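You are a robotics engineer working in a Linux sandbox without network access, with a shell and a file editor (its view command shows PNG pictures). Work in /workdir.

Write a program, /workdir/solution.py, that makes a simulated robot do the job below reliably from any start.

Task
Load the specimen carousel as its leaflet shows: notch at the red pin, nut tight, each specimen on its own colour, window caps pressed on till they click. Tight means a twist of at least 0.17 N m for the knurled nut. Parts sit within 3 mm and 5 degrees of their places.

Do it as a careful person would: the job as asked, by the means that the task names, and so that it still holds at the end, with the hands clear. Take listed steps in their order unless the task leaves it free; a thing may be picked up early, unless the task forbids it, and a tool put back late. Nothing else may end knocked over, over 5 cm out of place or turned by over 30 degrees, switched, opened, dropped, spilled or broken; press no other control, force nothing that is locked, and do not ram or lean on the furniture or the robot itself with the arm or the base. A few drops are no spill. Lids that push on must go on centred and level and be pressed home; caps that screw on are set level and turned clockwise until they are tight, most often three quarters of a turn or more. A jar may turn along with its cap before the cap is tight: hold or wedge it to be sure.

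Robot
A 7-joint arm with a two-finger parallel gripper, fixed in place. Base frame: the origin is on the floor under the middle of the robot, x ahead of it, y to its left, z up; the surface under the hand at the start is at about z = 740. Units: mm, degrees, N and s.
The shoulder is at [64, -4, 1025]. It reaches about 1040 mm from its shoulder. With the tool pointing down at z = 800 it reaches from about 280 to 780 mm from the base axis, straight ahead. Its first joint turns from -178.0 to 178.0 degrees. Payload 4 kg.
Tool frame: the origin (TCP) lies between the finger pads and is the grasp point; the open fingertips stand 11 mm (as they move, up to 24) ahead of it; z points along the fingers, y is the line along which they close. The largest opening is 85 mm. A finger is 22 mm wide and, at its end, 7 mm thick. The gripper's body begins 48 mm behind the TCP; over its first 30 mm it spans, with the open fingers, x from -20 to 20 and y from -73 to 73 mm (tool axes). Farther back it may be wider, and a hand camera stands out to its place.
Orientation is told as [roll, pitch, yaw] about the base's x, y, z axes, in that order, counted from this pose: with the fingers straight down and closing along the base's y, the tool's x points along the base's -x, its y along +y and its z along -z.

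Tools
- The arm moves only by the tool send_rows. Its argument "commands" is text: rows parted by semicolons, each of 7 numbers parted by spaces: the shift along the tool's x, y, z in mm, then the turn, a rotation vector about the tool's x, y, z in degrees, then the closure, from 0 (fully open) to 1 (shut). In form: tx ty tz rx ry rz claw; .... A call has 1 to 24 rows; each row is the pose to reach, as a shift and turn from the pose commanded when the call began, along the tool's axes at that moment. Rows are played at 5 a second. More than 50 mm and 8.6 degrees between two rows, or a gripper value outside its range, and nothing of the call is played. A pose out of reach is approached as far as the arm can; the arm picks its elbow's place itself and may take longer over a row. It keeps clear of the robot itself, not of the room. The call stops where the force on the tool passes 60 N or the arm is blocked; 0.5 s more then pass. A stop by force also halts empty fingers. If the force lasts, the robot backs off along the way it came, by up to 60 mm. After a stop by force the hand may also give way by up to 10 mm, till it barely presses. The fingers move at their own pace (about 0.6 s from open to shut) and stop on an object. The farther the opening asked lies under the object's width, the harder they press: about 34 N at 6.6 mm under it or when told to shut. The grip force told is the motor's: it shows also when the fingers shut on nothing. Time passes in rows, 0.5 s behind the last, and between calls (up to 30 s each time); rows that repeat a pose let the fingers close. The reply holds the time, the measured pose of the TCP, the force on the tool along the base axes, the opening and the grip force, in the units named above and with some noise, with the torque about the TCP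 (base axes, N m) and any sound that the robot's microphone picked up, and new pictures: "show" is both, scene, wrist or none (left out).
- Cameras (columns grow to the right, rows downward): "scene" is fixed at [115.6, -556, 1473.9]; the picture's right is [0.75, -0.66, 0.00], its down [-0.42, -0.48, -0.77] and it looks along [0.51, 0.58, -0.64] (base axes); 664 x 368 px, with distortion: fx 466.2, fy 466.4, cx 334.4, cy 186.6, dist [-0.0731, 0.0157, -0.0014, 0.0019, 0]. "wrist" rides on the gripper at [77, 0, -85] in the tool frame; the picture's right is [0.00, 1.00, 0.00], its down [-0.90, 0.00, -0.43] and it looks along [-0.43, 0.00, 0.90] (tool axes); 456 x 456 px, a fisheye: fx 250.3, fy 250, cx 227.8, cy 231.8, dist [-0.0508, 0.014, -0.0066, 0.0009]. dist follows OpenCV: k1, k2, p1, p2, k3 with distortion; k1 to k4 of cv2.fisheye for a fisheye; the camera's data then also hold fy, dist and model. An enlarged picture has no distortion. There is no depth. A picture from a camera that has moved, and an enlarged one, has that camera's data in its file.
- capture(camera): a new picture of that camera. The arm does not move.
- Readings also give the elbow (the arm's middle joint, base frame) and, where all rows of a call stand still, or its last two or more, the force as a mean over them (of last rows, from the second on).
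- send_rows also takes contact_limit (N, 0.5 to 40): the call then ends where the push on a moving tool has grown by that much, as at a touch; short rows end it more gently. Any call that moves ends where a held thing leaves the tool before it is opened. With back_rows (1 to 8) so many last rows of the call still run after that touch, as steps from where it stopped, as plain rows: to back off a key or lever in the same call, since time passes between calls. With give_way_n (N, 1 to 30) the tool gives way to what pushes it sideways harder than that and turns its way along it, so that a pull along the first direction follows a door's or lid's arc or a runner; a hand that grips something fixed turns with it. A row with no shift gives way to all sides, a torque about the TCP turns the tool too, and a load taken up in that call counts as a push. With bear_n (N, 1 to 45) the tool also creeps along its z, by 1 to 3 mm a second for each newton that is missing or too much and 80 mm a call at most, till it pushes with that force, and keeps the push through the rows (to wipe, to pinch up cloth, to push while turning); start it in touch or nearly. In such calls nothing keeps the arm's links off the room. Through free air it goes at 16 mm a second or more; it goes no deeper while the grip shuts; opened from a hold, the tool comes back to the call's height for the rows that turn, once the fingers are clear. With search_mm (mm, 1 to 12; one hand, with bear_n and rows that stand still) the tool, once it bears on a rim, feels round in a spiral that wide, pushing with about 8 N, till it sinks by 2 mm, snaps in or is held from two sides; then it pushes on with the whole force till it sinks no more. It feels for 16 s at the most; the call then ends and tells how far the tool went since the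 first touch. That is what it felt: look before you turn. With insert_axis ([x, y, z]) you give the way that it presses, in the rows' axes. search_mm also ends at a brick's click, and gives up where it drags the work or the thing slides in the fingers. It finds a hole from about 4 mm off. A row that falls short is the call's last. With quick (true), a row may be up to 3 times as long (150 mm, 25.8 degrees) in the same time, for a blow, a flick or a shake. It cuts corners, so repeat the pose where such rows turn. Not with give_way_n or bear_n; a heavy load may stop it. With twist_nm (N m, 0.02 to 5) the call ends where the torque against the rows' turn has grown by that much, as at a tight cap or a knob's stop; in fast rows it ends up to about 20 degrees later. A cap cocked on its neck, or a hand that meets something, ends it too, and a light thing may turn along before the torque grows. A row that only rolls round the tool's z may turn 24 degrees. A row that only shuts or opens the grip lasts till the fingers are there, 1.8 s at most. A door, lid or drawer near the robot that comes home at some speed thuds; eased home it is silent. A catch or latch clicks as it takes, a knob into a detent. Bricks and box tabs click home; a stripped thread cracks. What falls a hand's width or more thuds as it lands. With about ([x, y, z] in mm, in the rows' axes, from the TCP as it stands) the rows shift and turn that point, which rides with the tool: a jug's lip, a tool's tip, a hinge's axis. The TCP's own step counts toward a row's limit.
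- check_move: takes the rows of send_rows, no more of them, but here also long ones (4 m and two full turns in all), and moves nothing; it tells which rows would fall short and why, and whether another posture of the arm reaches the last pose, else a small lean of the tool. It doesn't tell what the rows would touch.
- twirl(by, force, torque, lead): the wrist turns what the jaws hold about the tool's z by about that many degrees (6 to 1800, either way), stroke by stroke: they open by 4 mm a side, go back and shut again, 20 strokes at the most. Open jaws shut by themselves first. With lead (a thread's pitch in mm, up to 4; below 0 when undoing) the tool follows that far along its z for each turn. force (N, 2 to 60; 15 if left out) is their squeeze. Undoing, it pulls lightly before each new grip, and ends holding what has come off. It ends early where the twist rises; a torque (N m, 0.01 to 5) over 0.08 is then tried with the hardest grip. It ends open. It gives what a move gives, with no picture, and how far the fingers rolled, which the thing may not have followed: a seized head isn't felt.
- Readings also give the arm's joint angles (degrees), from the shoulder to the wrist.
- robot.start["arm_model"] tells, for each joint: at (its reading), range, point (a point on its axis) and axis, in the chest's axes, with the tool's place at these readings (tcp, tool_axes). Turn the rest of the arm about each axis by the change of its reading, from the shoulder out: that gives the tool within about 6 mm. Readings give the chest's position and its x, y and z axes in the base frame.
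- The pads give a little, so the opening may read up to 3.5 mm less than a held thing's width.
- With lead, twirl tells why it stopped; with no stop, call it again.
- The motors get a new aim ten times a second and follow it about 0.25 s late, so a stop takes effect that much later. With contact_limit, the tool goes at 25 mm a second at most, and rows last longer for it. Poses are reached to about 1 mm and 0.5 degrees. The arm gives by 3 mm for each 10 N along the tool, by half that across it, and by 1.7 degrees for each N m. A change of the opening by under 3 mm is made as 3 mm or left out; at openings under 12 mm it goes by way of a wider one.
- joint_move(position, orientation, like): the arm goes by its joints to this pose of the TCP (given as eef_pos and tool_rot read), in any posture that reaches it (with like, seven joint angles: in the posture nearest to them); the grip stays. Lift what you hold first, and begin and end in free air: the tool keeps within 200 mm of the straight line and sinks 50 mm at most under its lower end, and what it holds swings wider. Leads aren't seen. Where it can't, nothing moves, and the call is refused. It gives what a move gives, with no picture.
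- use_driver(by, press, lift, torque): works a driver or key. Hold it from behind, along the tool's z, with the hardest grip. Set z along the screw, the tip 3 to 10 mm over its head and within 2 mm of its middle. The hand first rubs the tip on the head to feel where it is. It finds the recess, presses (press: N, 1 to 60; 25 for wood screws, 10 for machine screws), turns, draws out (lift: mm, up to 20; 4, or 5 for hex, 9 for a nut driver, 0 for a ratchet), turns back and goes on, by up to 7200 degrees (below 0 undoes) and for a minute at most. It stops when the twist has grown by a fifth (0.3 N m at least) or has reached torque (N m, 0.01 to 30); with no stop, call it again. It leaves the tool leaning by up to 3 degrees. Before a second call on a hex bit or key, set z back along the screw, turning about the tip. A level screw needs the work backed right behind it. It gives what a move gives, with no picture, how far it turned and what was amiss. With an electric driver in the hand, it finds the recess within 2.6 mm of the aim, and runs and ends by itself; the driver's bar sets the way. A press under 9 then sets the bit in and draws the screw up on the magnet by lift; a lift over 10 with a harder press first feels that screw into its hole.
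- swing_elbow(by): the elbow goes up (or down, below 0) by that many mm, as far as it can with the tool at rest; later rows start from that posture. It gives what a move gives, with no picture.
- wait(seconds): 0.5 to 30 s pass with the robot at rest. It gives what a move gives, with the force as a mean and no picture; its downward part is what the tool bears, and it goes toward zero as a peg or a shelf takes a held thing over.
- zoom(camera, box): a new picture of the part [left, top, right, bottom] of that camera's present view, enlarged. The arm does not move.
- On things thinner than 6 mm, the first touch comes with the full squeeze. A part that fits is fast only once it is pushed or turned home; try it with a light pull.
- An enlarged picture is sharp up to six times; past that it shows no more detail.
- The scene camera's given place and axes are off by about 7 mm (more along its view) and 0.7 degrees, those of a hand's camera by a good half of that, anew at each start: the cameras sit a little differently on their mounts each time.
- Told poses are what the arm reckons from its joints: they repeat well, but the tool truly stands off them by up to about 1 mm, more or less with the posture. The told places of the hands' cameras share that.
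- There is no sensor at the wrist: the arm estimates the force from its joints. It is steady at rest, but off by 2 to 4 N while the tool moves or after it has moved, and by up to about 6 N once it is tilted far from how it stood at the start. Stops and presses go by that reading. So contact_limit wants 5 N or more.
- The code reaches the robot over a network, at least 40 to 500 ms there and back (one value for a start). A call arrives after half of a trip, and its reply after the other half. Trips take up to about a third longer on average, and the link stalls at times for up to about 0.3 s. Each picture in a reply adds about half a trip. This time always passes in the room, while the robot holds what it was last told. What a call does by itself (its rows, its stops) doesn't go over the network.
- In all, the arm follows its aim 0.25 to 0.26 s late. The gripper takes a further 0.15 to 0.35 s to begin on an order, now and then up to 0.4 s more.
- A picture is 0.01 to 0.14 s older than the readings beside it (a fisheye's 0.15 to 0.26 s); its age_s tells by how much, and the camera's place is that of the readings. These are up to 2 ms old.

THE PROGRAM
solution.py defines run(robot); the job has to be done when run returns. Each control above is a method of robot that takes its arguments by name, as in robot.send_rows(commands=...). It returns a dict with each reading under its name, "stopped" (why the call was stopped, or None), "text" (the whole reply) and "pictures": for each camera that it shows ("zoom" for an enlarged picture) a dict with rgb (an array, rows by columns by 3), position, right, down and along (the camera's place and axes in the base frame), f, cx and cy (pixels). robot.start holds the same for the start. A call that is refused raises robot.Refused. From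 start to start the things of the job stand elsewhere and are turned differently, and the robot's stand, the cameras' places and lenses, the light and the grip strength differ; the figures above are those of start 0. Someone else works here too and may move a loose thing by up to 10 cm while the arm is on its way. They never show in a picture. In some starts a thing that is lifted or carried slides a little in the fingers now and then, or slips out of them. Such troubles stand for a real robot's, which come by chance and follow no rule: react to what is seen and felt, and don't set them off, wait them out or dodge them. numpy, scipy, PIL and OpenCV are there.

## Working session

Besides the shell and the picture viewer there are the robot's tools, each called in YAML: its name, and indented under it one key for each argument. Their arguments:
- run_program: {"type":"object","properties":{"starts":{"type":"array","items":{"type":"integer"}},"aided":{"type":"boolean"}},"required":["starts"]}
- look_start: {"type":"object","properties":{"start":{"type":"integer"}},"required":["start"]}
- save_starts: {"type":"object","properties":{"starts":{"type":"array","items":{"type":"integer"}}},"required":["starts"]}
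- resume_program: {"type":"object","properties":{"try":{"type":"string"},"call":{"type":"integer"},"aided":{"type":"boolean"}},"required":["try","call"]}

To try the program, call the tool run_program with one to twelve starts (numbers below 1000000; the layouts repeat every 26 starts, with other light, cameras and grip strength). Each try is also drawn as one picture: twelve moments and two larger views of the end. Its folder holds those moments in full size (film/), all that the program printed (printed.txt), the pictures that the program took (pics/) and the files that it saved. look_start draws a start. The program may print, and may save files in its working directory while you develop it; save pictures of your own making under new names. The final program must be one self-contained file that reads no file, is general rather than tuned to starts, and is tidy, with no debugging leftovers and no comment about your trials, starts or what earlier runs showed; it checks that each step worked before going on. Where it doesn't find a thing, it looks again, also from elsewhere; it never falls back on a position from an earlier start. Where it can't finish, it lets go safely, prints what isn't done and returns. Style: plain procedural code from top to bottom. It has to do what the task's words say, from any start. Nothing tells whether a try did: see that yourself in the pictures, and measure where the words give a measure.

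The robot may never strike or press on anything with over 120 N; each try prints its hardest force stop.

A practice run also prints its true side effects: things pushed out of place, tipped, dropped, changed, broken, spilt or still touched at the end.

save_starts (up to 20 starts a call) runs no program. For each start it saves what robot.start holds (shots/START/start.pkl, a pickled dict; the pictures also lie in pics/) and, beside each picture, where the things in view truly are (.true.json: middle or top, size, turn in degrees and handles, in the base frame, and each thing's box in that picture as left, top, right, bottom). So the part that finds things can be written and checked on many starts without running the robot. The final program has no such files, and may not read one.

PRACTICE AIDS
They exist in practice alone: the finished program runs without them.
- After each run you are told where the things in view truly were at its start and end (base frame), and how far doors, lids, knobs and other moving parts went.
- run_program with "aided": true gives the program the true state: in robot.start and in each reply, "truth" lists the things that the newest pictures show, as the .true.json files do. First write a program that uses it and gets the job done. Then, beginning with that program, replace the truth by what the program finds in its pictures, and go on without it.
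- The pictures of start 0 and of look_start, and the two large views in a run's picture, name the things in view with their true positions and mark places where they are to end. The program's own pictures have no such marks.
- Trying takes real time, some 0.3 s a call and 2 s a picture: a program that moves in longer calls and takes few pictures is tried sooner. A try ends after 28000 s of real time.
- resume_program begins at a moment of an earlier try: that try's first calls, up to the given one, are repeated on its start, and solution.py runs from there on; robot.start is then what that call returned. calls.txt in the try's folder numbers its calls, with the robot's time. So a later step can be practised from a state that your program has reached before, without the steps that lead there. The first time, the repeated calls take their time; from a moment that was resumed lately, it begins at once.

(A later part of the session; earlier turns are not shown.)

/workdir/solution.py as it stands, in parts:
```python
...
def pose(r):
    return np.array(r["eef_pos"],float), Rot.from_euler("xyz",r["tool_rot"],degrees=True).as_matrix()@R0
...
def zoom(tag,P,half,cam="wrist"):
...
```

View /workdir/pics/m.png

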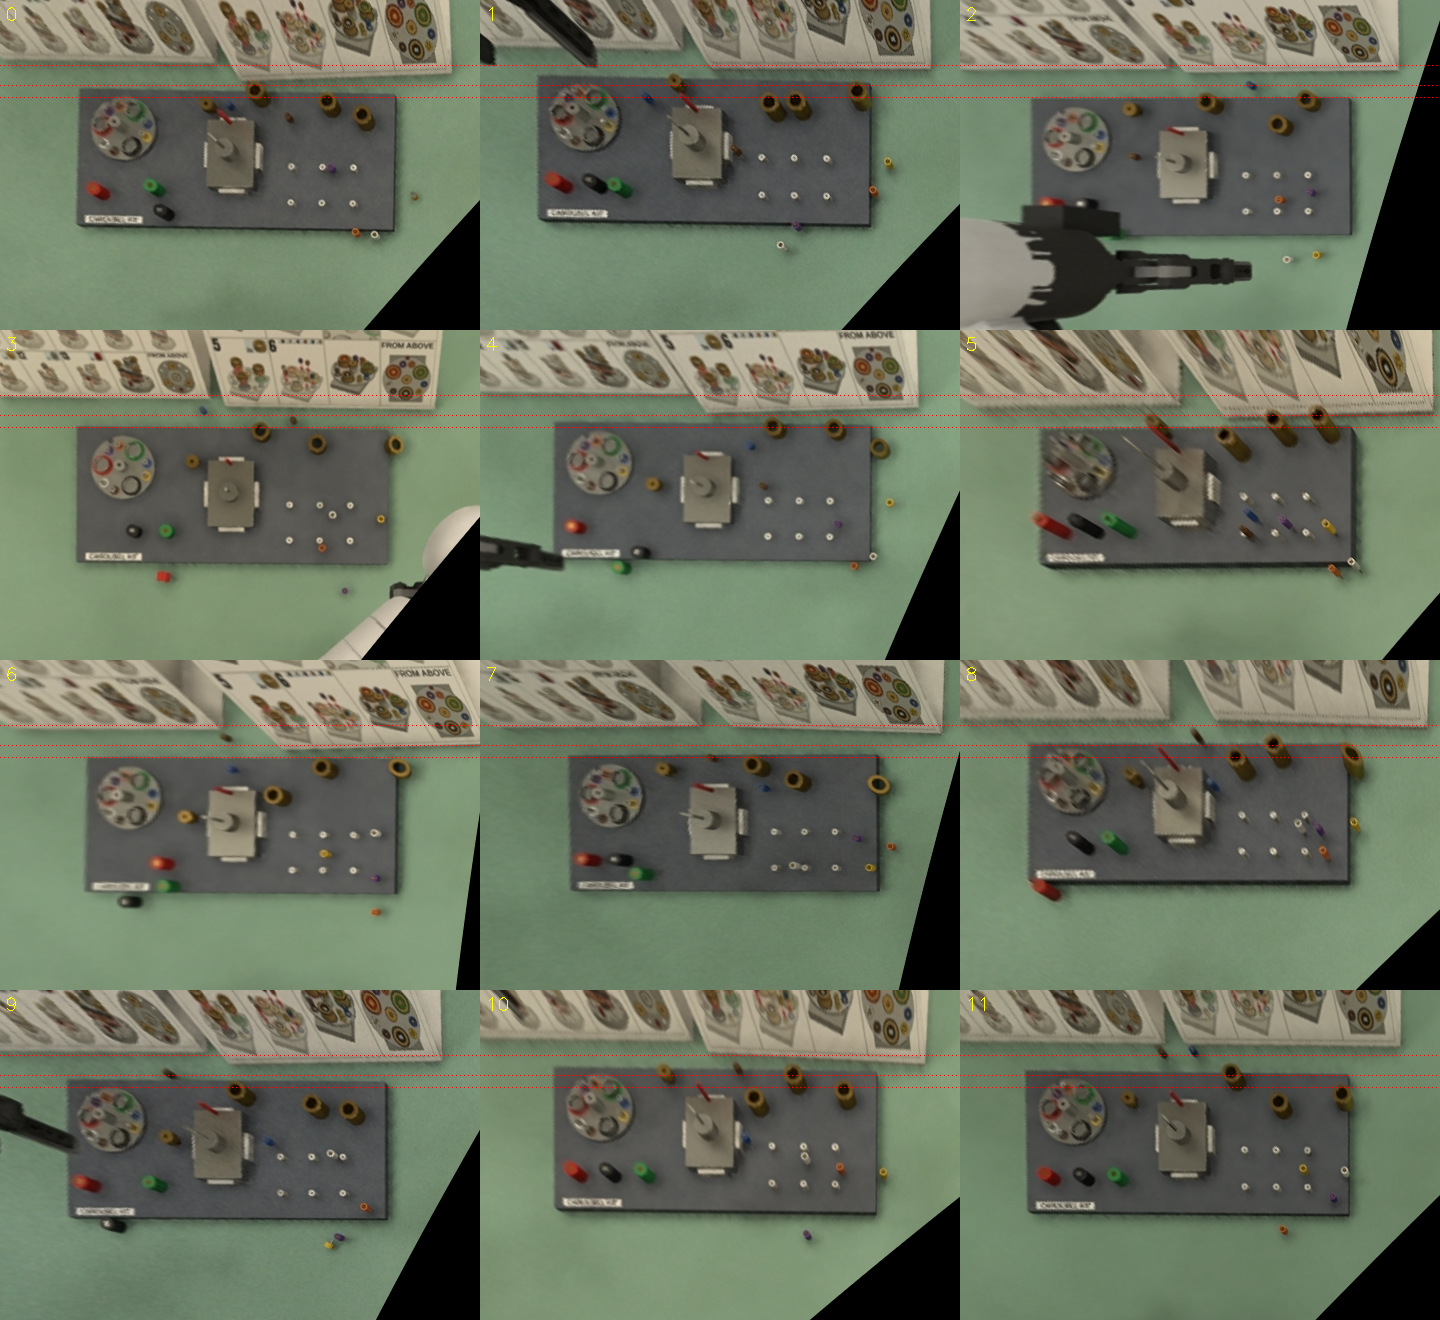

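```bash
mkdir -p /workdir/src && cd /workdir
cat > src/a_head.py <<'E'
"""Load the specimen carousel: plate, nut, three mounts, three window caps, six stubs.

Units are mm, degrees and N. A pose is a pair (point, rotation matrix) in the base frame.
A part's own frame has its origin at the middle of its foot and z along its axis, upright.
"""
from types import SimpleNamespace

import cv2
import numpy as np
from scipy.optimize import linear_sum_assignment
from scipy.spatial.transform import Rotation

UP = np.array([0.0, 0.0, 1.0])
FINGERS_DOWN = np.diag([-1.0, 1.0, -1.0])
CAMERA_AT = np.array([77.0, 0.0, -85.0])
CAMERA_AXES = np.array([[0.0, 1.0, 0.0], [-0.903, 0.0, -0.43], [-0.43, 0.0, 0.903]]).T
TABLE_Z = 740.0
BOARD_HALF = np.array([135.0, 310.0])
BOARD_THICK = 12.0


# ---------------------------------------------------------------- geometry

def turn(vector):
    return Rotation.from_rotvec(vector, degrees=True).as_matrix()


def turn_of(matrix):
    return Rotation.from_matrix(matrix).as_rotvec(degrees=True)


def yaw(angle):
    return turn([0.0, 0.0, angle])


def bearing(vector):
    return np.degrees(np.arctan2(vector[1], vector[0]))


def wrap(angle):
    return (angle + 180.0) % 360.0 - 180.0


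def unit(vector):
    return vector / np.linalg.norm(vector, axis=-1, keepdims=True)


def angle_between(a, b):
    return np.degrees(np.arccos(np.clip(a @ b, -1.0, 1.0)))


def polar(radius, angle):
    return radius * np.cos(np.radians(angle)), radius * np.sin(np.radians(angle))


def outward(pose, points):
    """Points of a pose's own frame in the frame that the pose is given in."""
    return np.asarray(points, float) @ pose[1].T + pose[0]


def inward(pose, points):
    return (np.asarray(points, float) - pose[0]) @ pose[1]


def chain(a, b):
    return outward(a, b[0]), a[1] @ b[1]


def inverse(pose):
    return -pose[0] @ pose[1], pose[1].T


def raised(pose, by):
    return pose[0] + by * UP, pose[1]


def tool_axes(heading, lean=0.0):
    """Tool with its camera toward `heading` and its fingers leaning that way by `lean`."""
    return yaw(heading + 180.0) @ turn([0.0, lean, 0.0]) @ FINGERS_DOWN

E
cat > src/c_arm.py <<'E'

# ---------------------------------------------------------------- arm

def read(s, reply):
    s.reply = reply
    s.tool = (np.array(reply["eef_pos"], float),
              Rotation.from_euler("xyz", reply["tool_rot"], degrees=True).as_matrix() @ FINGERS_DOWN)
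    s.opening = reply["opening"]
    s.heard += [line for line in reply["text"].splitlines() if line.startswith("heard")]


def measure_arm(s):
    """Shoulder point and link lengths, from the arm's model."""
    model = s.robot.start["arm_model"]
    points = np.array(model["point"])
    s.shoulder = np.array(s.robot.start["chest position"]) + [*points[0, :2], points[1, 2]]
    s.upper_arm = np.linalg.norm(points[3] - points[1])
    s.forearm = np.linalg.norm(points[5] - points[3])
    s.hand = np.linalg.norm(model["tcp"] - points[5])
    s.reach = s.upper_arm + s.forearm - 9.0


def wrist_offset(s, pose):
    return pose[0] - s.hand * pose[1][:, 2] - s.shoulder


def posture(s, pose):
    """Joint angles that reach a pose with the elbow up, or None beyond the arm's length."""
    wrist = wrist_offset(s, pose)
    length = np.linalg.norm(wrist)
    if not 290.0 < length < s.reach:
        return None
    hinge = unit(np.cross(UP, wrist))
    rise = np.degrees(np.arccos((s.upper_arm ** 2 + length ** 2 - s.forearm ** 2) / (2 * s.upper_arm * length)))
    upper = turn(-rise * hinge) @ wrist / length
    fore = unit(wrist - s.upper_arm * upper)
    along, closing = pose[1][:, 2], -pose[1][:, 1]
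    bend = angle_between(fore, along)
    knuckle = unit(np.cross(fore, along) + 1e-6 * hinge)
    if knuckle @ hinge < -0.3:
        bend, knuckle = -bend, -knuckle
    twist = -np.degrees(np.arctan2(np.cross(hinge, knuckle) @ fore, hinge @ knuckle))
    roll = -np.degrees(np.arctan2(np.cross(knuckle, closing) @ along, knuckle @ closing))
    return np.array([bearing(wrist), angle_between(upper, UP), 0.0, angle_between(upper, fore), twist, bend, roll])


def strain(s, pose):
    """0 for an easy posture, growing toward the joints' ends; infinite out of reach."""
    joints = posture(s, pose)
    if joints is None or joints[3] > 135 or abs(joints[5]) > 108 or abs(joints[6]) > 150:
        return np.inf
    return (max(0.0, abs(joints[6]) - 100) / 40 + max(0.0, abs(joints[4]) - 60) / 40
            + max(0.0, 25 - abs(joints[5])) / 25 + max(0.0, 28 - joints[3]) / 15)


def within_reach(s, pose):
    """The pose, drawn level toward the robot as far as the arm's length demands."""
    wrist = wrist_offset(s, pose)
    level = np.array([*wrist[:2], 0.0])
    over = np.linalg.norm(level) - np.sqrt(max((s.reach - 0.5) ** 2 - wrist[2] ** 2, 1.0))
    return pose[0] - max(0.0, over) * unit(level), pose[1]


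def lean_and_heading(s, pose):
    """Split a tool's turn into a lean and a heading that never wraps through the wrist's end stop."""
    side = np.cross(-UP, pose[1][:, 2])
    lean = side / max(np.linalg.norm(side), 1e-9) * angle_between(-UP, pose[1][:, 2])
    ahead = bearing(wrist_offset(s, pose))
    return lean, ahead + wrap(bearing(turn(-lean) @ pose[1][:, 0]) - ahead)


def between(s, a, b, step=40.0):
    """Poses from a (left out) to b, close enough to each other to be rows."""
    (lean_a, heading_a), (lean_b, heading_b) = lean_and_heading(s, a), lean_and_heading(s, b)
    swing = np.linalg.norm(lean_b - lean_a) + abs(heading_b - heading_a)
    count = int(max(np.linalg.norm(b[0] - a[0]) / step, swing / 8.2)) + 1
    return [(a[0] + k * (b[0] - a[0]),
             turn(lean_a + k * (lean_b - lean_a)) @ tool_axes(heading_a + k * (heading_b - heading_a)))
            for k in np.arange(1, count + 1) / count]


def play(s, poses, **options):
    """Send the poses as rows. False if a call was stopped."""
    for first in range(0, len(poses), 24):
        batch = poses[first:first + 24]
        steps = [chain(inverse(s.aim), pose) for pose in batch]
        rows = [" ".join(f"{v:.3f}" for v in [*shift, *turn_of(axes), s.claw]) for shift, axes in steps]
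        read(s, s.robot.send_rows(commands="; ".join(rows), **options))
        s.aim = batch[-1]
        if s.reply["stopped"]:
            s.aim = s.tool
            return False
        if first + 24 < len(poses) and not is_at(s, s.aim, 6.0):
            s.aim = s.tool
            return False
    return True


def is_at(s, pose, slack):
    return (np.linalg.norm(s.tool[0] - pose[0]) < slack
            and np.linalg.norm(turn_of(s.tool[1].T @ pose[1])) < slack)


def glide(s, poses):
    """Move through free air. True if the tool arrived."""
    done = play(s, poses + poses[-1:])
    if not is_at(s, s.aim, 1.2):
        s.aim = s.tool
    return done and is_at(s, poses[-1], 4.0)


def set_opening(s, width):
    s.claw = float(np.clip(1.0 - width / 85.0, 0.0, 1.0))


def move_fingers(s, width):
    set_opening(s, width)
    play(s, [s.aim, s.aim])

E
cat > src/d_cam.py <<'E'

# ---------------------------------------------------------------- cameras

def make_view(s, picture, on_hand=True):
    axes = Rotation.from_matrix(np.array([picture["right"], picture["down"], picture["along"]]).T).as_matrix()
    return SimpleNamespace(
        rgb=picture["rgb"], told=(np.array(picture["position"], float), axes), on_hand=on_hand,
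        f=np.array([picture["f"], picture.get("fy", picture["f"])]), centre=np.array([picture["cx"], picture["cy"]]),
        model=picture.get("model"), dist=picture.get("dist"), tool=s.tool, opening=s.opening)


def eye(s, view):
    """The camera's pose, with the hand camera's mounting error taken out."""
    return chain(view.told, s.mount) if view.on_hand else view.told


def to_pixels(view, local):
    depth = np.maximum(local[..., 2:], 1e-3)
    flat = local[..., :2] / depth
    r = np.linalg.norm(flat, axis=-1, keepdims=True) + 1e-9
    if view.model == "fisheye":
        t = np.arctan(r)
        flat = flat / r * t * np.polyval([*view.dist[::-1], 1.0], t * t)
    elif view.model:
        flat = flat * np.polyval([view.dist[1], view.dist[0], 1.0], np.minimum(r * r, 1.5))
    return flat * view.f + view.centre


def project(s, view, points):
    return to_pixels(view, inward(eye(s, view), points))


def sample(image, pixels):
    """Interpolated values of an image at an (n, m, 2) array of pixels; 0 outside."""
    return cv2.remap(image, np.clip(pixels, -9, 3e4).astype(np.float32), None, cv2.INTER_LINEAR)


def zoom_box(s, middle, half):
    size = np.array(s.wrist.rgb.shape[1::-1])
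    middle = np.clip(middle, half, size - half)
    box = [int(v) for v in (*(middle - half), *(middle + half))]
    return make_view(s, s.robot.zoom(camera="wrist", box=box)["pictures"]["zoom"])


def look(s, point, radius):
    """An enlarged hand camera picture of a ball round a point."""
    local = inward(chain(s.tool, (CAMERA_AT, CAMERA_AXES)), point)
    half = int(np.clip(s.wrist.f[0] * radius / np.linalg.norm(local), 38, 150))
    return zoom_box(s, to_pixels(s.wrist, local), half)


def viewpoint(s, point, heading, lean, distance):
    """Tool pose that shows a point just clear of the fingertips."""
    axes = tool_axes(heading, lean)
    return within_reach(s, (point - axes @ (CAMERA_AT + distance * np.array([-0.45, 0.0, 0.893])), axes))


def flatten(s, view, frame, xs, ys, z=0.0):
    """The picture laid onto a level plane of a frame, with x along rows and y along columns."""
    grid = np.stack([*np.meshgrid(xs, ys, indexing="ij"), np.full((len(xs), len(ys)), z)], -1)
    return sample(view.rgb, project(s, view, outward(frame, grid)))


def rough_board(s, views):
    """Match the dark board and the coloured table round it. Gives (score, pose)."""
    step = 5.0
    xs, ys = np.arange(-700, 1300, step), np.arange(-1200, 1200, step)
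    dark, green = np.zeros((2, len(xs), len(ys)), np.float32)
    for view in views:
        flat = flatten(s, view, (np.zeros(3), np.eye(3)), xs, ys, TABLE_Z + BOARD_THICK).astype(np.float32)
        tint = flat[..., 1] / (flat[..., 0] + flat[..., 2] + 1) * 2
        grey = np.ptp(flat, axis=2) < 0.25 * flat.max(axis=2)
        green = np.maximum(green, tint > 1.16)
        dark = np.maximum(dark, grey & (tint < 1.1) & (flat[..., 1] > 35) & (flat[..., 1] < 135))
    evidence = (dark - green).astype(np.float32)
    offsets = np.stack(np.meshgrid(*[np.arange(-400, 401, step)] * 2, indexing="ij"), -1)
    best = (-np.inf, None)
    for angle in np.arange(-90, 90, 1.5):
        outside = (np.abs(offsets @ yaw(angle)[:2, :2]) - BOARD_HALF).max(axis=2)
        inner, rim = outside < 0, (outside >= 0) & (outside < 30)
        template = (inner / inner.sum() - rim / rim.sum()).astype(np.float32) / 2
        scores = cv2.matchTemplate(evidence, template, cv2.TM_CCORR)
        i, j = np.unravel_index(scores.argmax(), scores.shape)
        if scores[i, j] > best[0]:
            middle = np.array([xs[i] + 400, ys[j] + 400, TABLE_Z + BOARD_THICK])
            facing = angle if abs(wrap(angle - bearing(middle))) < 90 else wrap(angle + 180)
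            best = (scores[i, j], (middle, yaw(facing)))
    return best

E
cat > dev/build.py <<'E'
import sys,glob
parts=sorted(glob.glob('/workdir/src/*.py'))
open('/workdir/solution.py','w').write(''.join(open(f).read() for f in parts+sys.argv[1:]))
E
cat > dev/lib.py <<'E'
import glob,pickle,json,sys,time
for _f in sorted(glob.glob('/workdir/src/*.py')): exec(compile(open(_f).read(),_f,'exec'))
def fake(start):
    s=SimpleNamespace(robot=SimpleNamespace(start=start),heard=[],mount=(np.zeros(3),np.eye(3)))
    read(s,start); measure_arm(s); s.wrist=make_view(s,start['pictures']['wrist']); return s
E
cat > dev/t_board.py <<'E'
exec(open('/workdir/dev/lib.py').read())
for k in range(13):
    d=pickle.load(open(f'shots/{k}/start.pkl','rb')); s=fake(d); t=time.time()
    sc,b=rough_board(s,[make_view(s,d['pictures']['scene'],False)])
    T=[t for t in json.load(open(f'shots/{k}/pics/000_scene.true.json'))['things'] if t['name']=='carousel plate'][0]
    a=T['yaw']+65; o=np.array(T['centre'])-yaw(a)@[52,215,0]
    print(k,round(float(sc),2),(b[0]-o)[:2].round(),round(bearing(b[1][:,0])-a,1),round(time.time()-t,1),posture(s,s.tool).round(),d['joint angles'])
print(s.shoulder,s.upper_arm,s.forearm,s.hand)
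L=pickle.load(open('runs/005_start0/log.pkl','rb'))
for e in L[-15:]:
    read(s,dict(eef_pos=e[2],tool_rot=e[3],opening=0,text='')); q=posture(s,s.tool); print(None if q is None else q.round(),e[4])
E
python3 dev/t_board.py
```

```text
0 0.85 [ 3. -5.] -1.5 0.3 [ 46.  17.   0.  95.  -0.  68. 134.] [45.3, 17.4, -1.1, 95.0, 0.3, 67.6, 133.5]
1 0.64 [13. 40.] -1.5 0.3 [ -17.   13.    0.   88.   -0.   80. -163.] [14.3, 14.3, 40.5, 88.9, -9.4, 80.3, -153.0]
2 0.76 [-7.  5.] -1.5 0.3 [ -39.   27.    0.   72.    0.   82. -141.] [-28.3, 26.9, 18.7, 72.2, -8.2, 82.1, -133.7]
3 0.88 [-2. 10.] -1.5 0.3 [ -42.   26.    0.   69.    0.   85. -138.] [-31.7, 26.1, 18.0, 69.4, -7.7, 85.5, -131.4]
4 0.86 [3. 5.] -1.5 0.3 [  -4.   13.    0.   91.   -0.   76. -176.] [51.2, 35.8, 94.0, 92.4, -35.7, 90.3, -136.5]
5 0.79 [-22. -15.] 0.0 0.3 [ 43.  16.   0.  91.  -0.  73. 137.] [37.1, 16.3, -7.4, 90.8, 2.2, 72.9, 135.2]
6 0.84 [ -2. -15.] 0.0 0.3 [ 54.  16.   0.  89.  -0.  75. 126.] [52.8, 16.5, -1.6, 88.9, 0.5, 74.7, 125.5]
7 0.89 [-11. -15.] -0.0 0.3 [ -33.   30.    0.   76.   -0.   74. -147.] [-15.8, 31.3, 29.5, 77.2, -15.3, 75.5, -134.4]
8 0.8 [8. 5.] -1.5 0.3 [ -28.   13.    0.   85.    0.   82. -151.] [0.4, 14.3, 38.4, 85.9, -8.8, 82.9, -141.4]
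9 0.81 [ 3. 10.] -1.5 0.3 [ -12.   20.    0.   88.   -0.   72. -168.] [21.7, 24.4, 50.1, 89.7, -19.2, 74.9, -149.1]
10 0.75 [  9. -15.] -1.5 0.3 [ -34.   28.    0.   79.    0.   73. -146.] [-19.2, 29.2, 24.9, 79.5, -12.3, 74.0, -135.4]
11 0.78 [13. 15.] -1.5 0.3 [ 56.  17.   0.  90.  -0.  73. 124.] [53.0, 17.1, -3.1, 90.1, 1.0, 72.8, 123.7]
12 0.79 [ -2. -10.] -1.5 0.3 [ -46.   21.    0.   87.   -0.   72. -134.] [-44.3, 20.8, 3.2, 87.2, -1.2, 72.0, -132.3]
[  60.     0.  1024.8] 420.727774219863 314.4419024239613 309.5006462028795
[ 24.  64.   0.  37.   0.  79. 116.] [27.2, 64.2, 12.9, 37.0, -11.7, 79.6, 120.8]
[ 6. 50.  0. 64.  0. 66. 84.] [16.9, 50.6, 23.5, 65.1, -19.2, 67.8, 96.3]
[ 6. 51.  0. 62.  0. 67. 39.] [20.2, 53.1, 33.5, 63.0, -27.8, 71.0, 56.0]
[  6.  35.   0. 101.   8.  19. -13.] [30.0, 39.0, 36.8, 102.2, -49.8, 26.9, 37.1]
[ 5. 51.  0. 60.  0. 68. -5.] [18.2, 53.5, 31.4, 61.3, -25.9, 71.5, 10.7]
[  4.  51.   0.  62.  -0.  67. -48.] [20.8, 54.3, 39.6, 63.3, -33.1, 72.7, -28.9]
[  4.  49.   0.  65.   0.  66. -94.] [24.9, 55.9, 49.3, 65.9, -40.5, 74.8, -69.1]
[ -6.  51.   0.  65. -16.  67. -77.] [12.6, 55.1, 41.3, 66.2, -48.6, 78.1, -59.0]
[-17.  44.   0.  79.   0.  57. -73.] [8.5, 50.8, 49.0, 80.7, -39.4, 66.2, -43.9]
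[-16.  45.   0.  76.  -0.  59. -29.] [3.6, 49.2, 38.3, 76.9, -31.5, 64.5, -6.3]
[-20.  32.   0. 112. -33.  15.  50.] [-18.0, 31.5, 3.0, 112.1, -37.9, 16.1, 54.7]
[-14.  45.   0.  76.  -0.  59.  15.] [-1.8, 46.7, 23.9, 76.2, -19.9, 61.0, 28.6]
[-13.  44.   0.  78.   0.  58.  57.] [-5.4, 44.6, 13.4, 78.4, -10.8, 58.2, 65.6]
[-12.  42.   0.  82.   0.  55. 103.] [-12.2, 42.2, 0.6, 82.3, -0.5, 55.4, 103.2]
[-8. 10.  0. 95. -4. 51.  9.] [6.7, 9.6, 17.5, 95.3, -9.1, 51.3, 13.7]
```

```bash
cd /workdir && cat >> src/c_arm.py <<'E'

def swing_to(s, pose):
    """Go by the joints, which also unwinds the wrist and sets the elbow upright."""
    joints = posture(s, pose)
    orientation = Rotation.from_matrix(pose[1] @ FINGERS_DOWN).as_euler("xyz", degrees=True)
    like = {} if joints is None else {"like": joints.round(1).tolist()}
    try:
        read(s, s.robot.joint_move(position=pose[0].tolist(), orientation=orientation.tolist(), **like))
    except s.robot.Refused:
        return False
    s.aim = s.tool
    return is_at(s, pose, 6.0)

E
cat > dev/e5.py <<'E'
import pickle
def run(robot):
    s=SimpleNamespace(robot=robot,heard=[],mount=(np.zeros(3),np.eye(3)),claw=0.0)
    read(s,robot.start); s.aim=s.tool; measure_arm(s); s.wrist=make_view(s,robot.start['pictures']['wrist'])
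    log=[]; truth={}
    oz=robot.zoom
    def note(tag,v,t=None): log.append((tag,v,t))
    class Rb:
        start=robot.start; Refused=robot.Refused
        def __getattr__(self,k):
            f=getattr(robot,k)
            def g(**kw):
                r=f(**kw)
                for t in r.get("truth") or []: truth[(t['name'],tuple(t['centre']))]=t
                return r
            return g
    s.robot=Rb()
    sc,board=rough_board(s,[make_view(s,robot.start['pictures']['scene'],False)])
    ahead=bearing(board[1][:,0]); axes=tool_axes(ahead,10)
    print(swing_to(s,(outward(board,[-200,0,270]),axes)),s.reply["t"],s.reply["joint angles"])
    for x,y in((-130,0),(-130,250),(70,250),(70,0),(70,-250),(-130,-250)):
        pose=within_reach(s,(outward(board,[x,y,330])-axes@CAMERA_AT,axes))
        ok=glide(s,between(s,s.aim,pose)); print(ok,s.reply["t"],s.reply["joint angles"])
        note("survey",zoom_box(s,np.array([228,160]),105))
    T=[t for t in truth.values() if t['name']=='carousel plate'][0]
    a=T['yaw']+65; o=np.array(T['centre'])-yaw(a)@[52,215,10]; true_board=(o,yaw(a))
    for h,l in((-90,0),(0,25),(90,0)):
        P=outward(true_board,[0,0,25]); ok=glide(s,between(s,s.aim,viewpoint(s,P,a+h,l,200))); print(ok,s.reply["t"],s.reply["joint angles"])
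        note("stand",look(s,P,85))
    things=sorted([t for t in truth.values() if t['name'] not in('loading stand','carousel kit board')],key=lambda t:-inward(true_board,t['centre'])[1])
    for i,t in enumerate(things):
        P=np.array(t['centre']); far=np.linalg.norm(P[:2]-s.shoulder[:2])
        hs=[(0,20)] if far>690 else [((-60,0,60)[i%3],0)]
        if t['tilt']>5: hs=[(0,15),(90,0),(-90,0)]
        for h,l in hs:
            pose=viewpoint(s,P,a+h,l,165 if t['name']!='carousel plate' else 190)
            up=lambda q:(np.array([*q[0][:2],max(q[0][2],850)]),q[1])
            ok=glide(s,between(s,s.aim,up(s.aim))+between(s,up(s.aim),within_reach(s,up(pose)))+between(s,within_reach(s,up(pose)),pose))
            note("part",look(s,P,32 if t['name']!='carousel plate' else 72),t)
            if not ok: print("not ok",t,s.reply["text"])
    print(s.reply["t"])
    pickle.dump(dict(log=log,board=board,true_board=true_board,truth=list(truth.values())),open("log.pkl","wb"))
E
python3 dev/build.py dev/e5.py
```

```text
(no output)
```

run_program:
  starts: [0,1,3,5,6,7,9,12]
  aided: true

```text
start 0: the program ran to its end; ended at 104 s after 56 calls; force stops 0; side effects: none; picture: runs/008_start0/film.png
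truly, at the start (base frame, mm): carousel plate middle [704.0, 265.0, 762.0], turned -65.0 degrees; polished mount middle [538.0, 178.0, 761.0], turned 94.0 degrees; polished mount middle [585.0, 197.0, 761.0], turned 151.0 degrees; polished mount middle [577.0, 305.0, 761.0], turned -90.0 degrees; tall stub middle [589.0, -298.0, 749.0], turned 36.0 degrees; tall stub middle [745.0, 52.0, 761.0], turned 23.0 degrees; tall stub middle [508.0, -190.0, 749.0], turned 45.0 degrees; tall stub middle [626.0, -146.0, 761.0], turned -4.0 degrees; tall stub middle [504.0, -227.0, 749.0], turned -170.0 degrees; tall stub middle [723.0, -62.0, 761.0], turned 18.0 degrees; knurled nut middle [746.0, 96.0, 760.0], turned -159.0 degrees; window cap middle [770.0, 0.0, 762.0], turned 66.0 degrees; window cap middle [752.0, -138.0, 762.0], turned 79.0 degrees; window cap middle [727.0, -205.0, 762.0], turned -90.0 degrees
truly, at the end (base frame, mm): carousel plate middle [704.0, 265.0, 762.0], turned -65.0 degrees; polished mount middle [538.0, 178.0, 761.0], turned 94.0 degrees; polished mount middle [585.0, 197.0, 761.0], turned 151.0 degrees; polished mount middle [577.0, 305.0, 761.0], turned -90.0 degrees; tall stub middle [589.0, -298.0, 749.0], turned 36.0 degrees; tall stub middle [745.0, 52.0, 761.0], turned 23.0 degrees; tall stub middle [508.0, -190.0, 749.0], turned 45.0 degrees; tall stub middle [626.0, -146.0, 761.0], turned -4.0 degrees; tall stub middle [504.0, -227.0, 749.0], turned -170.0 degrees; tall stub middle [723.0, -62.0, 761.0], turned 18.0 degrees; knurled nut middle [746.0, 96.0, 760.0], turned -159.0 degrees; window cap middle [770.0, 0.0, 762.0], turned 66.0 degrees; window cap middle [752.0, -138.0, 762.0], turned 79.0 degrees; window cap middle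 [727.0, -205.0, 762.0], turned -90.0 degrees; carousel leaflet middle [920.0, -154.0, 873.0], turned -87.0 degrees; loading stand middle [652.0, 50.0, 781.0], turned -90.0 degrees
True 8.4 [12.5, 7.2, 4.8, 104.2, 1.0, 58.9, -9.5]
True 9.6 [8.8, 10.6, 0.3, 107.7, 2.5, 51.9, -11.6]
True 12.4 [36.7, 24.9, -5.2, 87.3, 10.6, 60.7, -47.7]
True 15.1 [26.6, 48.8, -3.7, 43.5, 8.2, 78.9, -31.6]
True 17.9 [2.0, 36.0, -5.3, 68.0, 5.0, 66.2, -8.9]
True 20.8 [-23.2, 40.4, -5.7, 60.0, 0.9, 70.1, 17.6]
True 23.3 [-36.9, 16.2, -8.7, 100.4, -2.5, 54.8, 28.1]
True 27.3 [9.5, 47.0, 12.4, 68.3, -10.1, 65.6, -87.0]
True 31.6 [2.1, 32.5, -6.0, 105.3, 18.3, 18.2, -22.6]
True 36.0 [-10.3, 52.3, -35.9, 66.5, 29.6, 69.7, 65.3]
103.9

start 1: the program ran to its end; ended at 89 s after 51 calls; force stops 0; side effects: none; picture: runs/008_start1/film.png
truly, at the start (base frame, mm): carousel plate middle [704.0, 265.0, 762.0], turned -65.0 degrees; polished mount middle [577.0, 240.0, 761.0], turned -90.0 degrees; polished mount middle [570.0, 195.0, 761.0], turned 30.0 degrees; polished mount middle [577.0, 305.0, 761.0], turned -90.0 degrees; tall stub middle [631.0, -298.0, 749.0], turned 104.0 degrees; tall stub middle [733.0, 141.0, 761.0], turned -71.0 degrees; tall stub middle [577.0, -270.0, 749.0], turned -9.0 degrees; tall stub middle [510.0, -125.0, 749.0], turned 170.0 degrees; tall stub middle [471.0, -98.0, 749.0], turned 61.0 degrees; tall stub middle [639.0, -23.0, 761.0], turned -66.0 degrees; knurled nut middle [763.0, 89.0, 760.0], turned -67.0 degrees; window cap middle [723.0, -87.0, 762.0], turned 180.0 degrees; window cap middle [727.0, -135.0, 762.0], turned -90.0 degrees; window cap middle [747.0, -247.0, 762.0], turned -40.0 degrees; loading stand middle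 [652.0, 50.0, 781.0], turned -90.0 degrees; carousel kit board middle [652.0, 50.0, 750.0], turned -90.0 degrees
truly, at the end (base frame, mm): carousel plate middle [704.0, 265.0, 762.0], turned -65.0 degrees; polished mount middle [577.0, 240.0, 761.0], turned -90.0 degrees; polished mount middle [570.0, 195.0, 761.0], turned 30.0 degrees; polished mount middle [577.0, 305.0, 761.0], turned -90.0 degrees; tall stub middle [631.0, -298.0, 749.0], turned 104.0 degrees; tall stub middle [769.0, 188.0, 761.0], turned 1.0 degrees; tall stub middle [577.0, -270.0, 749.0], turned -9.0 degrees; tall stub middle [510.0, -125.0, 749.0], turned 170.0 degrees; tall stub middle [471.0, -98.0, 749.0], turned 61.0 degrees; tall stub middle [639.0, -23.0, 761.0], turned -66.0 degrees; knurled nut middle [763.0, 89.0, 760.0], turned -67.0 degrees; window cap middle [723.0, -87.0, 762.0], turned 180.0 degrees; window cap middle [727.0, -135.0, 762.0], turned -90.0 degrees; window cap middle [747.0, -247.0, 762.0], turned -40.0 degrees; carousel leaflet middle [914.0, -162.0, 873.0], turned -89.0 degrees; loading stand middle [652.0, 50.0, 781.0], turned -90.0 degrees
True 7.9 [15.4, 9.7, 0.4, 101.3, 2.9, 59.5, -18.0]
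True 9.0 [15.3, 12.9, 0.5, 104.6, 3.8, 53.1, -18.1]
True 11.6 [41.4, 29.5, -3.2, 79.3, 9.8, 64.3, -49.1]
True 14.2 [30.4, 56.0, -2.0, 28.6, 7.1, 86.9, -32.7]
True 17.1 [7.3, 38.2, -3.8, 64.1, 4.7, 67.9, -13.1]
True 19.8 [-18.4, 39.3, -4.6, 62.0, 0.6, 69.0, 13.3]
True 22.1 [-29.7, 14.7, -7.5, 102.3, -2.1, 53.6, 22.1]
True 25.9 [9.9, 47.1, 13.2, 68.2, -10.8, 65.8, -86.3]
True 30.1 [3.4, 32.4, -4.2, 105.4, 15.7, 18.0, -20.3]
True 34.3 [-10.1, 52.4, -35.4, 66.1, 29.1, 70.1, 66.0]
89.0

start 3: the program ran to its end; ended at 99 s after 61 calls; force stops 0; side effects: none; picture: runs/008_start3/film.png
truly, at the start (base frame, mm): carousel plate middle [704.0, 265.0, 762.0], turned -65.0 degrees; polished mount middle [577.0, 240.0, 761.0], turned -90.0 degrees; polished mount middle [577.0, 175.0, 761.0], turned -90.0 degrees; polished mount middle [489.0, 185.0, 752.0], turned -95.0 degrees; tall stub middle [604.0, -246.0, 761.0], turned -13.0 degrees; tall stub middle [820.0, 109.0, 749.0], turned 153.0 degrees; tall stub middle [546.0, -131.0, 761.0], turned 1.0 degrees; tall stub middle [463.0, -175.0, 749.0], turned -73.0 degrees; tall stub middle [611.0, -151.0, 761.0], turned 72.0 degrees; tall stub middle [802.0, -71.0, 749.0], turned -73.0 degrees; knurled nut middle [714.0, 125.0, 760.0], turned -30.0 degrees; window cap middle [774.0, -9.0, 762.0], turned 25.0 degrees; window cap middle [751.0, -120.0, 762.0], turned 27.0 degrees; window cap middle [752.0, -271.0, 757.0], turned -163.0 degrees
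truly, at the end (base frame, mm): carousel plate middle [704.0, 265.0, 762.0], turned -65.0 degrees; polished mount middle [577.0, 240.0, 761.0], turned -90.0 degrees; polished mount middle [577.0, 175.0, 761.0], turned -90.0 degrees; polished mount middle [489.0, 185.0, 752.0], turned -95.0 degrees; tall stub middle [604.0, -246.0, 761.0], turned -13.0 degrees; tall stub middle [820.0, 109.0, 749.0], turned 153.0 degrees; tall stub middle [546.0, -131.0, 761.0], turned 1.0 degrees; tall stub middle [463.0, -175.0, 749.0], turned -73.0 degrees; tall stub middle [802.0, -71.0, 749.0], turned -73.0 degrees; knurled nut middle [714.0, 125.0, 760.0], turned -30.0 degrees; window cap middle [774.0, -9.0, 762.0], turned 25.0 degrees; window cap middle [751.0, -120.0, 762.0], turned 27.0 degrees; window cap middle [752.0, -271.0, 757.0], turned -163.0 degrees; carousel leaflet middle [928.0, -143.0, 873.0], turned -90.0 degrees; loading stand middle [652.0, 50.0, 781.0], turned -90.0 degrees; carousel kit board middle [652.0, 50.0, 750.0], turned -90.0 degrees
True 7.0 [10.4, 7.0, -0.5, 104.5, 2.4, 58.9, -13.7]
True 7.9 [10.4, 10.1, -0.5, 108.4, 3.0, 51.6, -13.8]
True 10.4 [38.2, 25.6, -5.9, 86.3, 11.2, 61.4, -49.3]
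True 12.5 [27.7, 49.8, -4.3, 41.7, 8.5, 80.4, -32.7]
True 14.8 [3.4, 35.5, -5.7, 69.0, 5.6, 65.8, -11.1]
True 17.2 [-22.3, 38.6, -6.0, 63.2, 1.2, 68.5, 16.0]
True 19.1 [-34.3, 14.7, -7.1, 102.4, -3.1, 54.0, 27.6]
True 22.6 [9.0, 47.2, 11.5, 67.9, -9.5, 65.9, -87.1]
True 26.5 [3.4, 32.4, -4.4, 105.6, 17.9, 17.7, -22.6]
True 30.4 [-10.6, 52.4, -36.4, 66.4, 30.1, 70.1, 65.1]
98.5

start 5: the program ran to its end; ended at 81 s after 49 calls; force stops 0; side effects: none; picture: runs/008_start5/film.png
truly, at the start (base frame, mm): carousel plate middle [704.0, 215.0, 762.0], turned -65.0 degrees; polished mount middle [577.0, 190.0, 761.0], turned -90.0 degrees; polished mount middle [577.0, 125.0, 761.0], turned -90.0 degrees; polished mount middle [577.0, 255.0, 761.0], turned -90.0 degrees; tall stub middle [565.0, -286.0, 761.0], turned 134.0 degrees; tall stub middle [589.0, -137.0, 761.0], turned -3.0 degrees; tall stub middle [497.0, -281.0, 749.0], turned -155.0 degrees; tall stub middle [574.0, -204.0, 761.0], turned -145.0 degrees; tall stub middle [509.0, -319.0, 749.0], turned -89.0 degrees; tall stub middle [557.0, -129.0, 761.0], turned 61.0 degrees; knurled nut middle [768.0, 49.0, 760.0], turned -64.0 degrees; window cap middle [731.0, -97.0, 762.0], turned 129.0 degrees; window cap middle [760.0, -189.0, 762.0], turned -94.0 degrees; window cap middle [766.0, -273.0, 762.0], turned 87.0 degrees
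truly, at the end (base frame, mm): carousel plate middle [704.0, 215.0, 762.0], turned -65.0 degrees; polished mount middle [577.0, 190.0, 761.0], turned -90.0 degrees; polished mount middle [577.0, 125.0, 761.0], turned -90.0 degrees; polished mount middle [577.0, 255.0, 761.0], turned -90.0 degrees; tall stub middle [565.0, -286.0, 761.0], turned 134.0 degrees; tall stub middle [497.0, -281.0, 749.0], turned -155.0 degrees; tall stub middle [574.0, -204.0, 761.0], turned -145.0 degrees; tall stub middle [509.0, -319.0, 749.0], turned -89.0 degrees; tall stub middle [557.0, -129.0, 761.0], turned 61.0 degrees; knurled nut middle [768.0, 49.0, 760.0], turned -64.0 degrees; window cap middle [760.0, -189.0, 762.0], turned -94.0 degrees; window cap middle [766.0, -273.0, 762.0], turned 87.0 degrees; loading stand middle [652.0, 0.0, 781.0], turned -90.0 degrees; carousel kit board middle [652.0, 0.0, 750.0], turned -90.0 degrees; carousel leaflet middle [920.0, -254.0, 873.0], turned -89.0 degrees; kit tray middle [790.0, -310.0, 511.0], turned 0.0 degrees
True 7.6 [0.7, 3.4, 4.0, 108.7, -1.0, 58.1, 3.8]
True 8.6 [0.6, 7.0, 3.9, 112.0, -1.4, 51.2, 4.1]
True 11.0 [28.0, 17.0, -10.4, 99.4, 11.4, 56.5, -43.5]
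True 13.0 [20.4, 39.8, -7.7, 61.5, 10.2, 70.1, -28.7]
True 15.4 [-6.5, 32.5, -8.4, 74.5, 5.4, 63.1, -2.3]
True 18.4 [-31.3, 41.8, -10.1, 57.7, 2.9, 71.6, 23.5]
True 21.2 [-48.1, 19.4, -11.7, 96.1, -2.5, 57.0, 38.4]
True 24.8 [4.2, 46.8, 11.3, 68.5, -9.2, 65.4, -82.3]
True 28.7 [-7.3, 32.6, -10.0, 105.9, 17.1, 17.4, -14.9]
True 32.5 [-16.5, 52.6, -38.5, 67.3, 31.6, 70.1, 68.9]
80.9

start 6: the program ran to its end; ended at 89 s after 56 calls; force stops 0; side effects: none; picture: runs/008_start6/film.png
truly, at the start (base frame, mm): carousel plate middle [704.0, 315.0, 762.0], turned -65.0 degrees; polished mount middle [498.0, 320.0, 749.0], turned -167.0 degrees; polished mount middle [528.0, 227.0, 761.0], turned -16.0 degrees; polished mount middle [573.0, 240.0, 761.0], turned 171.0 degrees; tall stub middle [593.0, -86.0, 761.0], turned -113.0 degrees; tall stub middle [758.0, 101.0, 761.0], turned -84.0 degrees; tall stub middle [480.0, -175.0, 749.0], turned 42.0 degrees; tall stub middle [546.0, -183.0, 761.0], turned -146.0 degrees; tall stub middle [634.0, -183.0, 761.0], turned -54.0 degrees; tall stub middle [826.0, 128.0, 749.0], turned 150.0 degrees; knurled nut middle [664.0, 189.0, 760.0], turned -112.0 degrees; window cap middle [706.0, 13.0, 762.0], turned 67.0 degrees; window cap middle [761.0, -80.0, 762.0], turned -35.0 degrees; window cap middle [764.0, -223.0, 757.0], turned -90.0 degrees
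truly, at the end (base frame, mm): carousel plate middle [704.0, 315.0, 762.0], turned -65.0 degrees; polished mount middle [498.0, 320.0, 749.0], turned -167.0 degrees; polished mount middle [528.0, 227.0, 761.0], turned -16.0 degrees; polished mount middle [573.0, 240.0, 761.0], turned 171.0 degrees; tall stub middle [593.0, -86.0, 761.0], turned -113.0 degrees; tall stub middle [758.0, 101.0, 761.0], turned -84.0 degrees; tall stub middle [480.0, -175.0, 749.0], turned 42.0 degrees; tall stub middle [546.0, -183.0, 761.0], turned -146.0 degrees; tall stub middle [634.0, -183.0, 761.0], turned -54.0 degrees; tall stub middle [826.0, 128.0, 749.0], turned 150.0 degrees; knurled nut middle [664.0, 189.0, 760.0], turned -112.0 degrees; window cap middle [706.0, 13.0, 762.0], turned 67.0 degrees; window cap middle [761.0, -80.0, 762.0], turned -35.0 degrees; window cap middle [764.0, -223.0, 757.0], turned -90.0 degrees; carousel leaflet middle [910.0, -183.0, 873.0], turned -88.0 degrees; loading stand middle [652.0, 100.0, 781.0], turned -90.0 degrees
True 8.1 [17.4, 7.4, 4.0, 104.1, 1.9, 59.0, -14.2]
True 9.1 [13.6, 10.7, 0.0, 107.5, 3.1, 52.1, -15.3]
True 11.5 [40.8, 26.8, -5.0, 84.1, 10.6, 62.5, -49.4]
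True 13.6 [30.2, 50.6, -3.5, 39.9, 8.2, 81.2, -32.9]
True 15.8 [6.1, 35.9, -5.0, 68.4, 5.2, 65.9, -11.9]
True 18.3 [-19.8, 38.8, -5.7, 63.3, 0.9, 68.5, 15.5]
True 20.4 [-31.1, 14.3, -6.8, 103.1, -3.1, 53.5, 26.5]
True 23.8 [14.0, 47.8, 12.0, 66.4, -9.6, 66.7, -92.0]
True 27.7 [11.4, 33.2, -2.1, 103.4, 19.1, 20.3, -29.5]
True 31.6 [-4.9, 53.3, -35.5, 63.9, 29.4, 71.1, 61.5]
89.2

start 7: the program ran to its end; ended at 104 s after 56 calls; force stops 0; side effects: none; picture: runs/008_start7/film.png
truly, at the start (base frame, mm): carousel plate middle [685.0, -310.0, 762.0], turned -110.0 degrees; polished mount middle [578.0, -238.0, 761.0], turned -135.0 degrees; polished mount middle [528.0, -248.0, 761.0], turned 54.0 degrees; polished mount middle [624.0, -192.0, 761.0], turned -135.0 degrees; tall stub middle [214.0, -580.0, 761.0], turned -102.0 degrees; tall stub middle [470.0, -542.0, 761.0], turned 74.0 degrees; tall stub middle [221.0, -633.0, 749.0], turned -74.0 degrees; tall stub middle [273.0, -601.0, 761.0], turned -56.0 degrees; tall stub middle [321.0, -478.0, 761.0], turned -110.0 degrees; tall stub middle [581.0, -512.0, 761.0], turned -25.0 degrees; knurled nut middle [635.0, -430.0, 760.0], turned 163.0 degrees; window cap middle [511.0, -561.0, 762.0], turned -119.0 degrees; window cap middle [434.0, -597.0, 762.0], turned -45.0 degrees; window cap middle [319.0, -702.0, 757.0], turned -123.0 degrees; loading stand middle [496.0, -426.0, 781.0], turned -135.0 degrees; carousel kit board middle [496.0, -426.0, 750.0], turned -135.0 degrees
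truly, at the end (base frame, mm): carousel plate middle [685.0, -310.0, 762.0], turned -110.0 degrees; polished mount middle [578.0, -238.0, 761.0], turned -135.0 degrees; polished mount middle [528.0, -248.0, 761.0], turned 54.0 degrees; polished mount middle [624.0, -192.0, 761.0], turned -135.0 degrees; tall stub middle [214.0, -580.0, 761.0], turned -102.0 degrees; tall stub middle [221.0, -633.0, 749.0], turned -74.0 degrees; tall stub middle [273.0, -601.0, 761.0], turned -56.0 degrees; tall stub middle [321.0, -478.0, 761.0], turned -110.0 degrees; tall stub middle [581.0, -512.0, 761.0], turned -25.0 degrees; window cap middle [511.0, -561.0, 762.0], turned -119.0 degrees; window cap middle [434.0, -597.0, 762.0], turned -45.0 degrees; window cap middle [319.0, -702.0, 757.0], turned -123.0 degrees; carousel leaflet middle [534.0, -787.0, 873.0], turned -137.0 degrees; loading stand middle [496.0, -426.0, 781.0], turned -135.0 degrees; carousel kit board middle [496.0, -426.0, 750.0], turned -135.0 degrees
True 8.0 [-45.0, 9.0, 2.2, 102.2, -0.8, 59.1, 2.5]
True 9.2 [-44.9, 12.0, 2.4, 105.9, -1.0, 51.9, 2.8]
True 12.1 [-16.0, 21.2, -5.8, 93.1, 9.4, 57.7, -38.6]
True 14.9 [-23.6, 46.0, -3.6, 49.1, 7.0, 75.8, -24.8]
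True 17.8 [-49.7, 38.4, -6.9, 64.0, 4.6, 67.9, -1.6]
True 20.9 [-72.3, 47.7, -6.7, 46.1, 1.0, 77.3, 23.1]
True 23.4 [-87.7, 23.1, -10.2, 90.5, -1.9, 58.5, 34.5]
True 27.6 [-39.6, 49.4, 13.1, 63.6, -10.7, 68.0, -82.9]
True 32.1 [-48.8, 34.2, -6.8, 102.0, 12.7, 19.5, -12.2]
True 36.6 [-57.7, 53.8, -33.9, 62.2, 28.4, 71.4, 71.3]
103.4

start 9: the program ran to its end; ended at 117 s after 56 calls; force stops 0; side effects: none; picture: runs/008_start9/film.png
truly, at the start (base frame, mm): carousel plate middle [704.0, 215.0, 762.0], turned -65.0 degrees; polished mount middle [502.0, 224.0, 749.0], turned 10.0 degrees; polished mount middle [577.0, 125.0, 761.0], turned -90.0 degrees; polished mount middle [577.0, 255.0, 761.0], turned -90.0 degrees; tall stub middle [469.0, -199.0, 746.0], turned 57.0 degrees; tall stub middle [658.0, -97.0, 761.0], turned -41.0 degrees; tall stub middle [532.0, -283.0, 761.0], turned -146.0 degrees; tall stub middle [479.0, -222.0, 749.0], turned -1.0 degrees; tall stub middle [633.0, -220.0, 761.0], turned -11.0 degrees; tall stub middle [797.0, 108.0, 749.0], turned -127.0 degrees; knurled nut middle [665.0, 95.0, 760.0], turned 93.0 degrees; window cap middle [751.0, -42.0, 762.0], turned -169.0 degrees; window cap middle [727.0, -185.0, 762.0], turned -90.0 degrees; window cap middle [716.0, -255.0, 762.0], turned -27.0 degrees; loading stand middle [652.0, 0.0, 781.0], turned -90.0 degrees; carousel kit board middle [652.0, 0.0, 750.0], turned -90.0 degrees
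truly, at the end (base frame, mm): carousel plate middle [704.0, 215.0, 762.0], turned -65.0 degrees; polished mount middle [502.0, 224.0, 749.0], turned 10.0 degrees; polished mount middle [577.0, 125.0, 761.0], turned -90.0 degrees; polished mount middle [577.0, 255.0, 761.0], turned -90.0 degrees; tall stub middle [469.0, -199.0, 746.0], turned 57.0 degrees; tall stub middle [658.0, -97.0, 761.0], turned -41.0 degrees; tall stub middle [532.0, -283.0, 761.0], turned -146.0 degrees; tall stub middle [479.0, -222.0, 749.0], turned -1.0 degrees; tall stub middle [695.0, -143.0, 761.0], turned -72.0 degrees; tall stub middle [797.0, 108.0, 749.0], turned -127.0 degrees; knurled nut middle [665.0, 95.0, 760.0], turned 93.0 degrees; window cap middle [751.0, -42.0, 762.0], turned -169.0 degrees; window cap middle [727.0, -185.0, 762.0], turned -90.0 degrees; window cap middle [716.0, -255.0, 762.0], turned -27.0 degrees; loading stand middle [652.0, 0.0, 781.0], turned -90.0 degrees; carousel kit board middle [652.0, 0.0, 750.0], turned -90.0 degrees
True 8.4 [6.4, 6.7, 4.3, 104.9, 0.1, 58.5, -3.9]
True 9.7 [2.8, 10.2, 0.6, 108.1, 0.7, 51.8, -4.3]
True 13.0 [32.2, 22.1, -6.2, 91.5, 10.1, 59.1, -44.0]
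True 15.8 [23.3, 46.0, -4.4, 49.3, 7.9, 76.1, -29.0]
True 19.0 [-2.1, 36.0, -5.7, 68.2, 4.3, 66.0, -5.3]
True 22.2 [-27.3, 42.8, -7.9, 55.9, 1.9, 72.3, 19.9]
True 25.0 [-41.5, 18.7, -9.5, 96.9, -2.6, 56.1, 32.5]
True 29.3 [4.9, 47.2, 12.8, 68.0, -10.3, 66.1, -81.9]
True 34.1 [-6.1, 32.5, -8.6, 105.9, 15.7, 17.4, -14.0]
True 38.8 [-15.2, 52.0, -35.9, 67.2, 29.8, 69.6, 70.0]
116.2

start 12: the program ran to its end; ended at 103 s after 56 calls; force stops 0; side effects: none; picture: runs/008_start12/film.png
truly, at the start (base frame, mm): carousel plate middle [754.0, 265.0, 762.0], turned -65.0 degrees; polished mount middle [543.0, 179.0, 752.0], turned 91.0 degrees; polished mount middle [627.0, 175.0, 761.0], turned -90.0 degrees; polished mount middle [627.0, 305.0, 761.0], turned -90.0 degrees; tall stub middle [584.0, -144.0, 761.0], turned -64.0 degrees; tall stub middle [826.0, 80.0, 761.0], turned -156.0 degrees; tall stub middle [520.0, -141.0, 749.0], turned 115.0 degrees; tall stub middle [583.0, -116.0, 761.0], turned 6.0 degrees; tall stub middle [537.0, -106.0, 749.0], turned -47.0 degrees; tall stub middle [569.0, -78.0, 761.0], turned -145.0 degrees; knurled nut middle [697.0, 148.0, 760.0], turned 149.0 degrees; window cap middle [777.0, -102.0, 762.0], turned -77.0 degrees; window cap middle [759.0, -166.0, 762.0], turned 110.0 degrees; window cap middle [782.0, -231.0, 762.0], turned 169.0 degrees
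truly, at the end (base frame, mm): carousel plate middle [754.0, 265.0, 762.0], turned -65.0 degrees; polished mount middle [543.0, 179.0, 752.0], turned 91.0 degrees; polished mount middle [627.0, 175.0, 761.0], turned -90.0 degrees; polished mount middle [627.0, 305.0, 761.0], turned -90.0 degrees; tall stub middle [584.0, -144.0, 761.0], turned -64.0 degrees; tall stub middle [826.0, 80.0, 761.0], turned -156.0 degrees; tall stub middle [520.0, -141.0, 749.0], turned 115.0 degrees; tall stub middle [583.0, -116.0, 761.0], turned 6.0 degrees; tall stub middle [537.0, -106.0, 749.0], turned -47.0 degrees; tall stub middle [569.0, -78.0, 761.0], turned -145.0 degrees; knurled nut middle [697.0, 148.0, 760.0], turned 149.0 degrees; window cap middle [777.0, -102.0, 762.0], turned -77.0 degrees; window cap middle [759.0, -166.0, 762.0], turned 110.0 degrees; window cap middle [782.0, -231.0, 762.0], turned 169.0 degrees; carousel leaflet middle [977.0, -145.0, 873.0], turned -92.0 degrees; loading stand middle [702.0, 50.0, 781.0], turned -90.0 degrees
True 7.3 [6.1, 13.0, -0.7, 96.9, 1.9, 60.3, -9.2]
True 8.5 [6.1, 16.1, -0.7, 100.3, 2.0, 53.7, -9.4]
True 11.4 [34.3, 28.9, -3.4, 80.5, 8.9, 63.1, -42.3]
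True 14.0 [25.4, 57.7, -2.1, 25.0, 6.4, 88.2, -27.5]
True 17.0 [2.1, 42.6, -4.2, 55.8, 4.1, 71.5, -7.3]
True 19.7 [-21.5, 47.7, -5.2, 46.0, 0.8, 76.6, 16.8]
True 22.3 [-32.9, 21.3, -7.0, 93.1, -2.2, 56.4, 26.1]
True 26.3 [9.2, 54.7, 15.3, 52.5, -12.9, 74.3, -86.4]
True 30.7 [2.7, 37.2, -4.6, 95.6, 13.1, 22.6, -16.6]
True 35.0 [-5.7, 58.0, -30.8, 51.1, 26.4, 76.3, 71.3]
102.1
```

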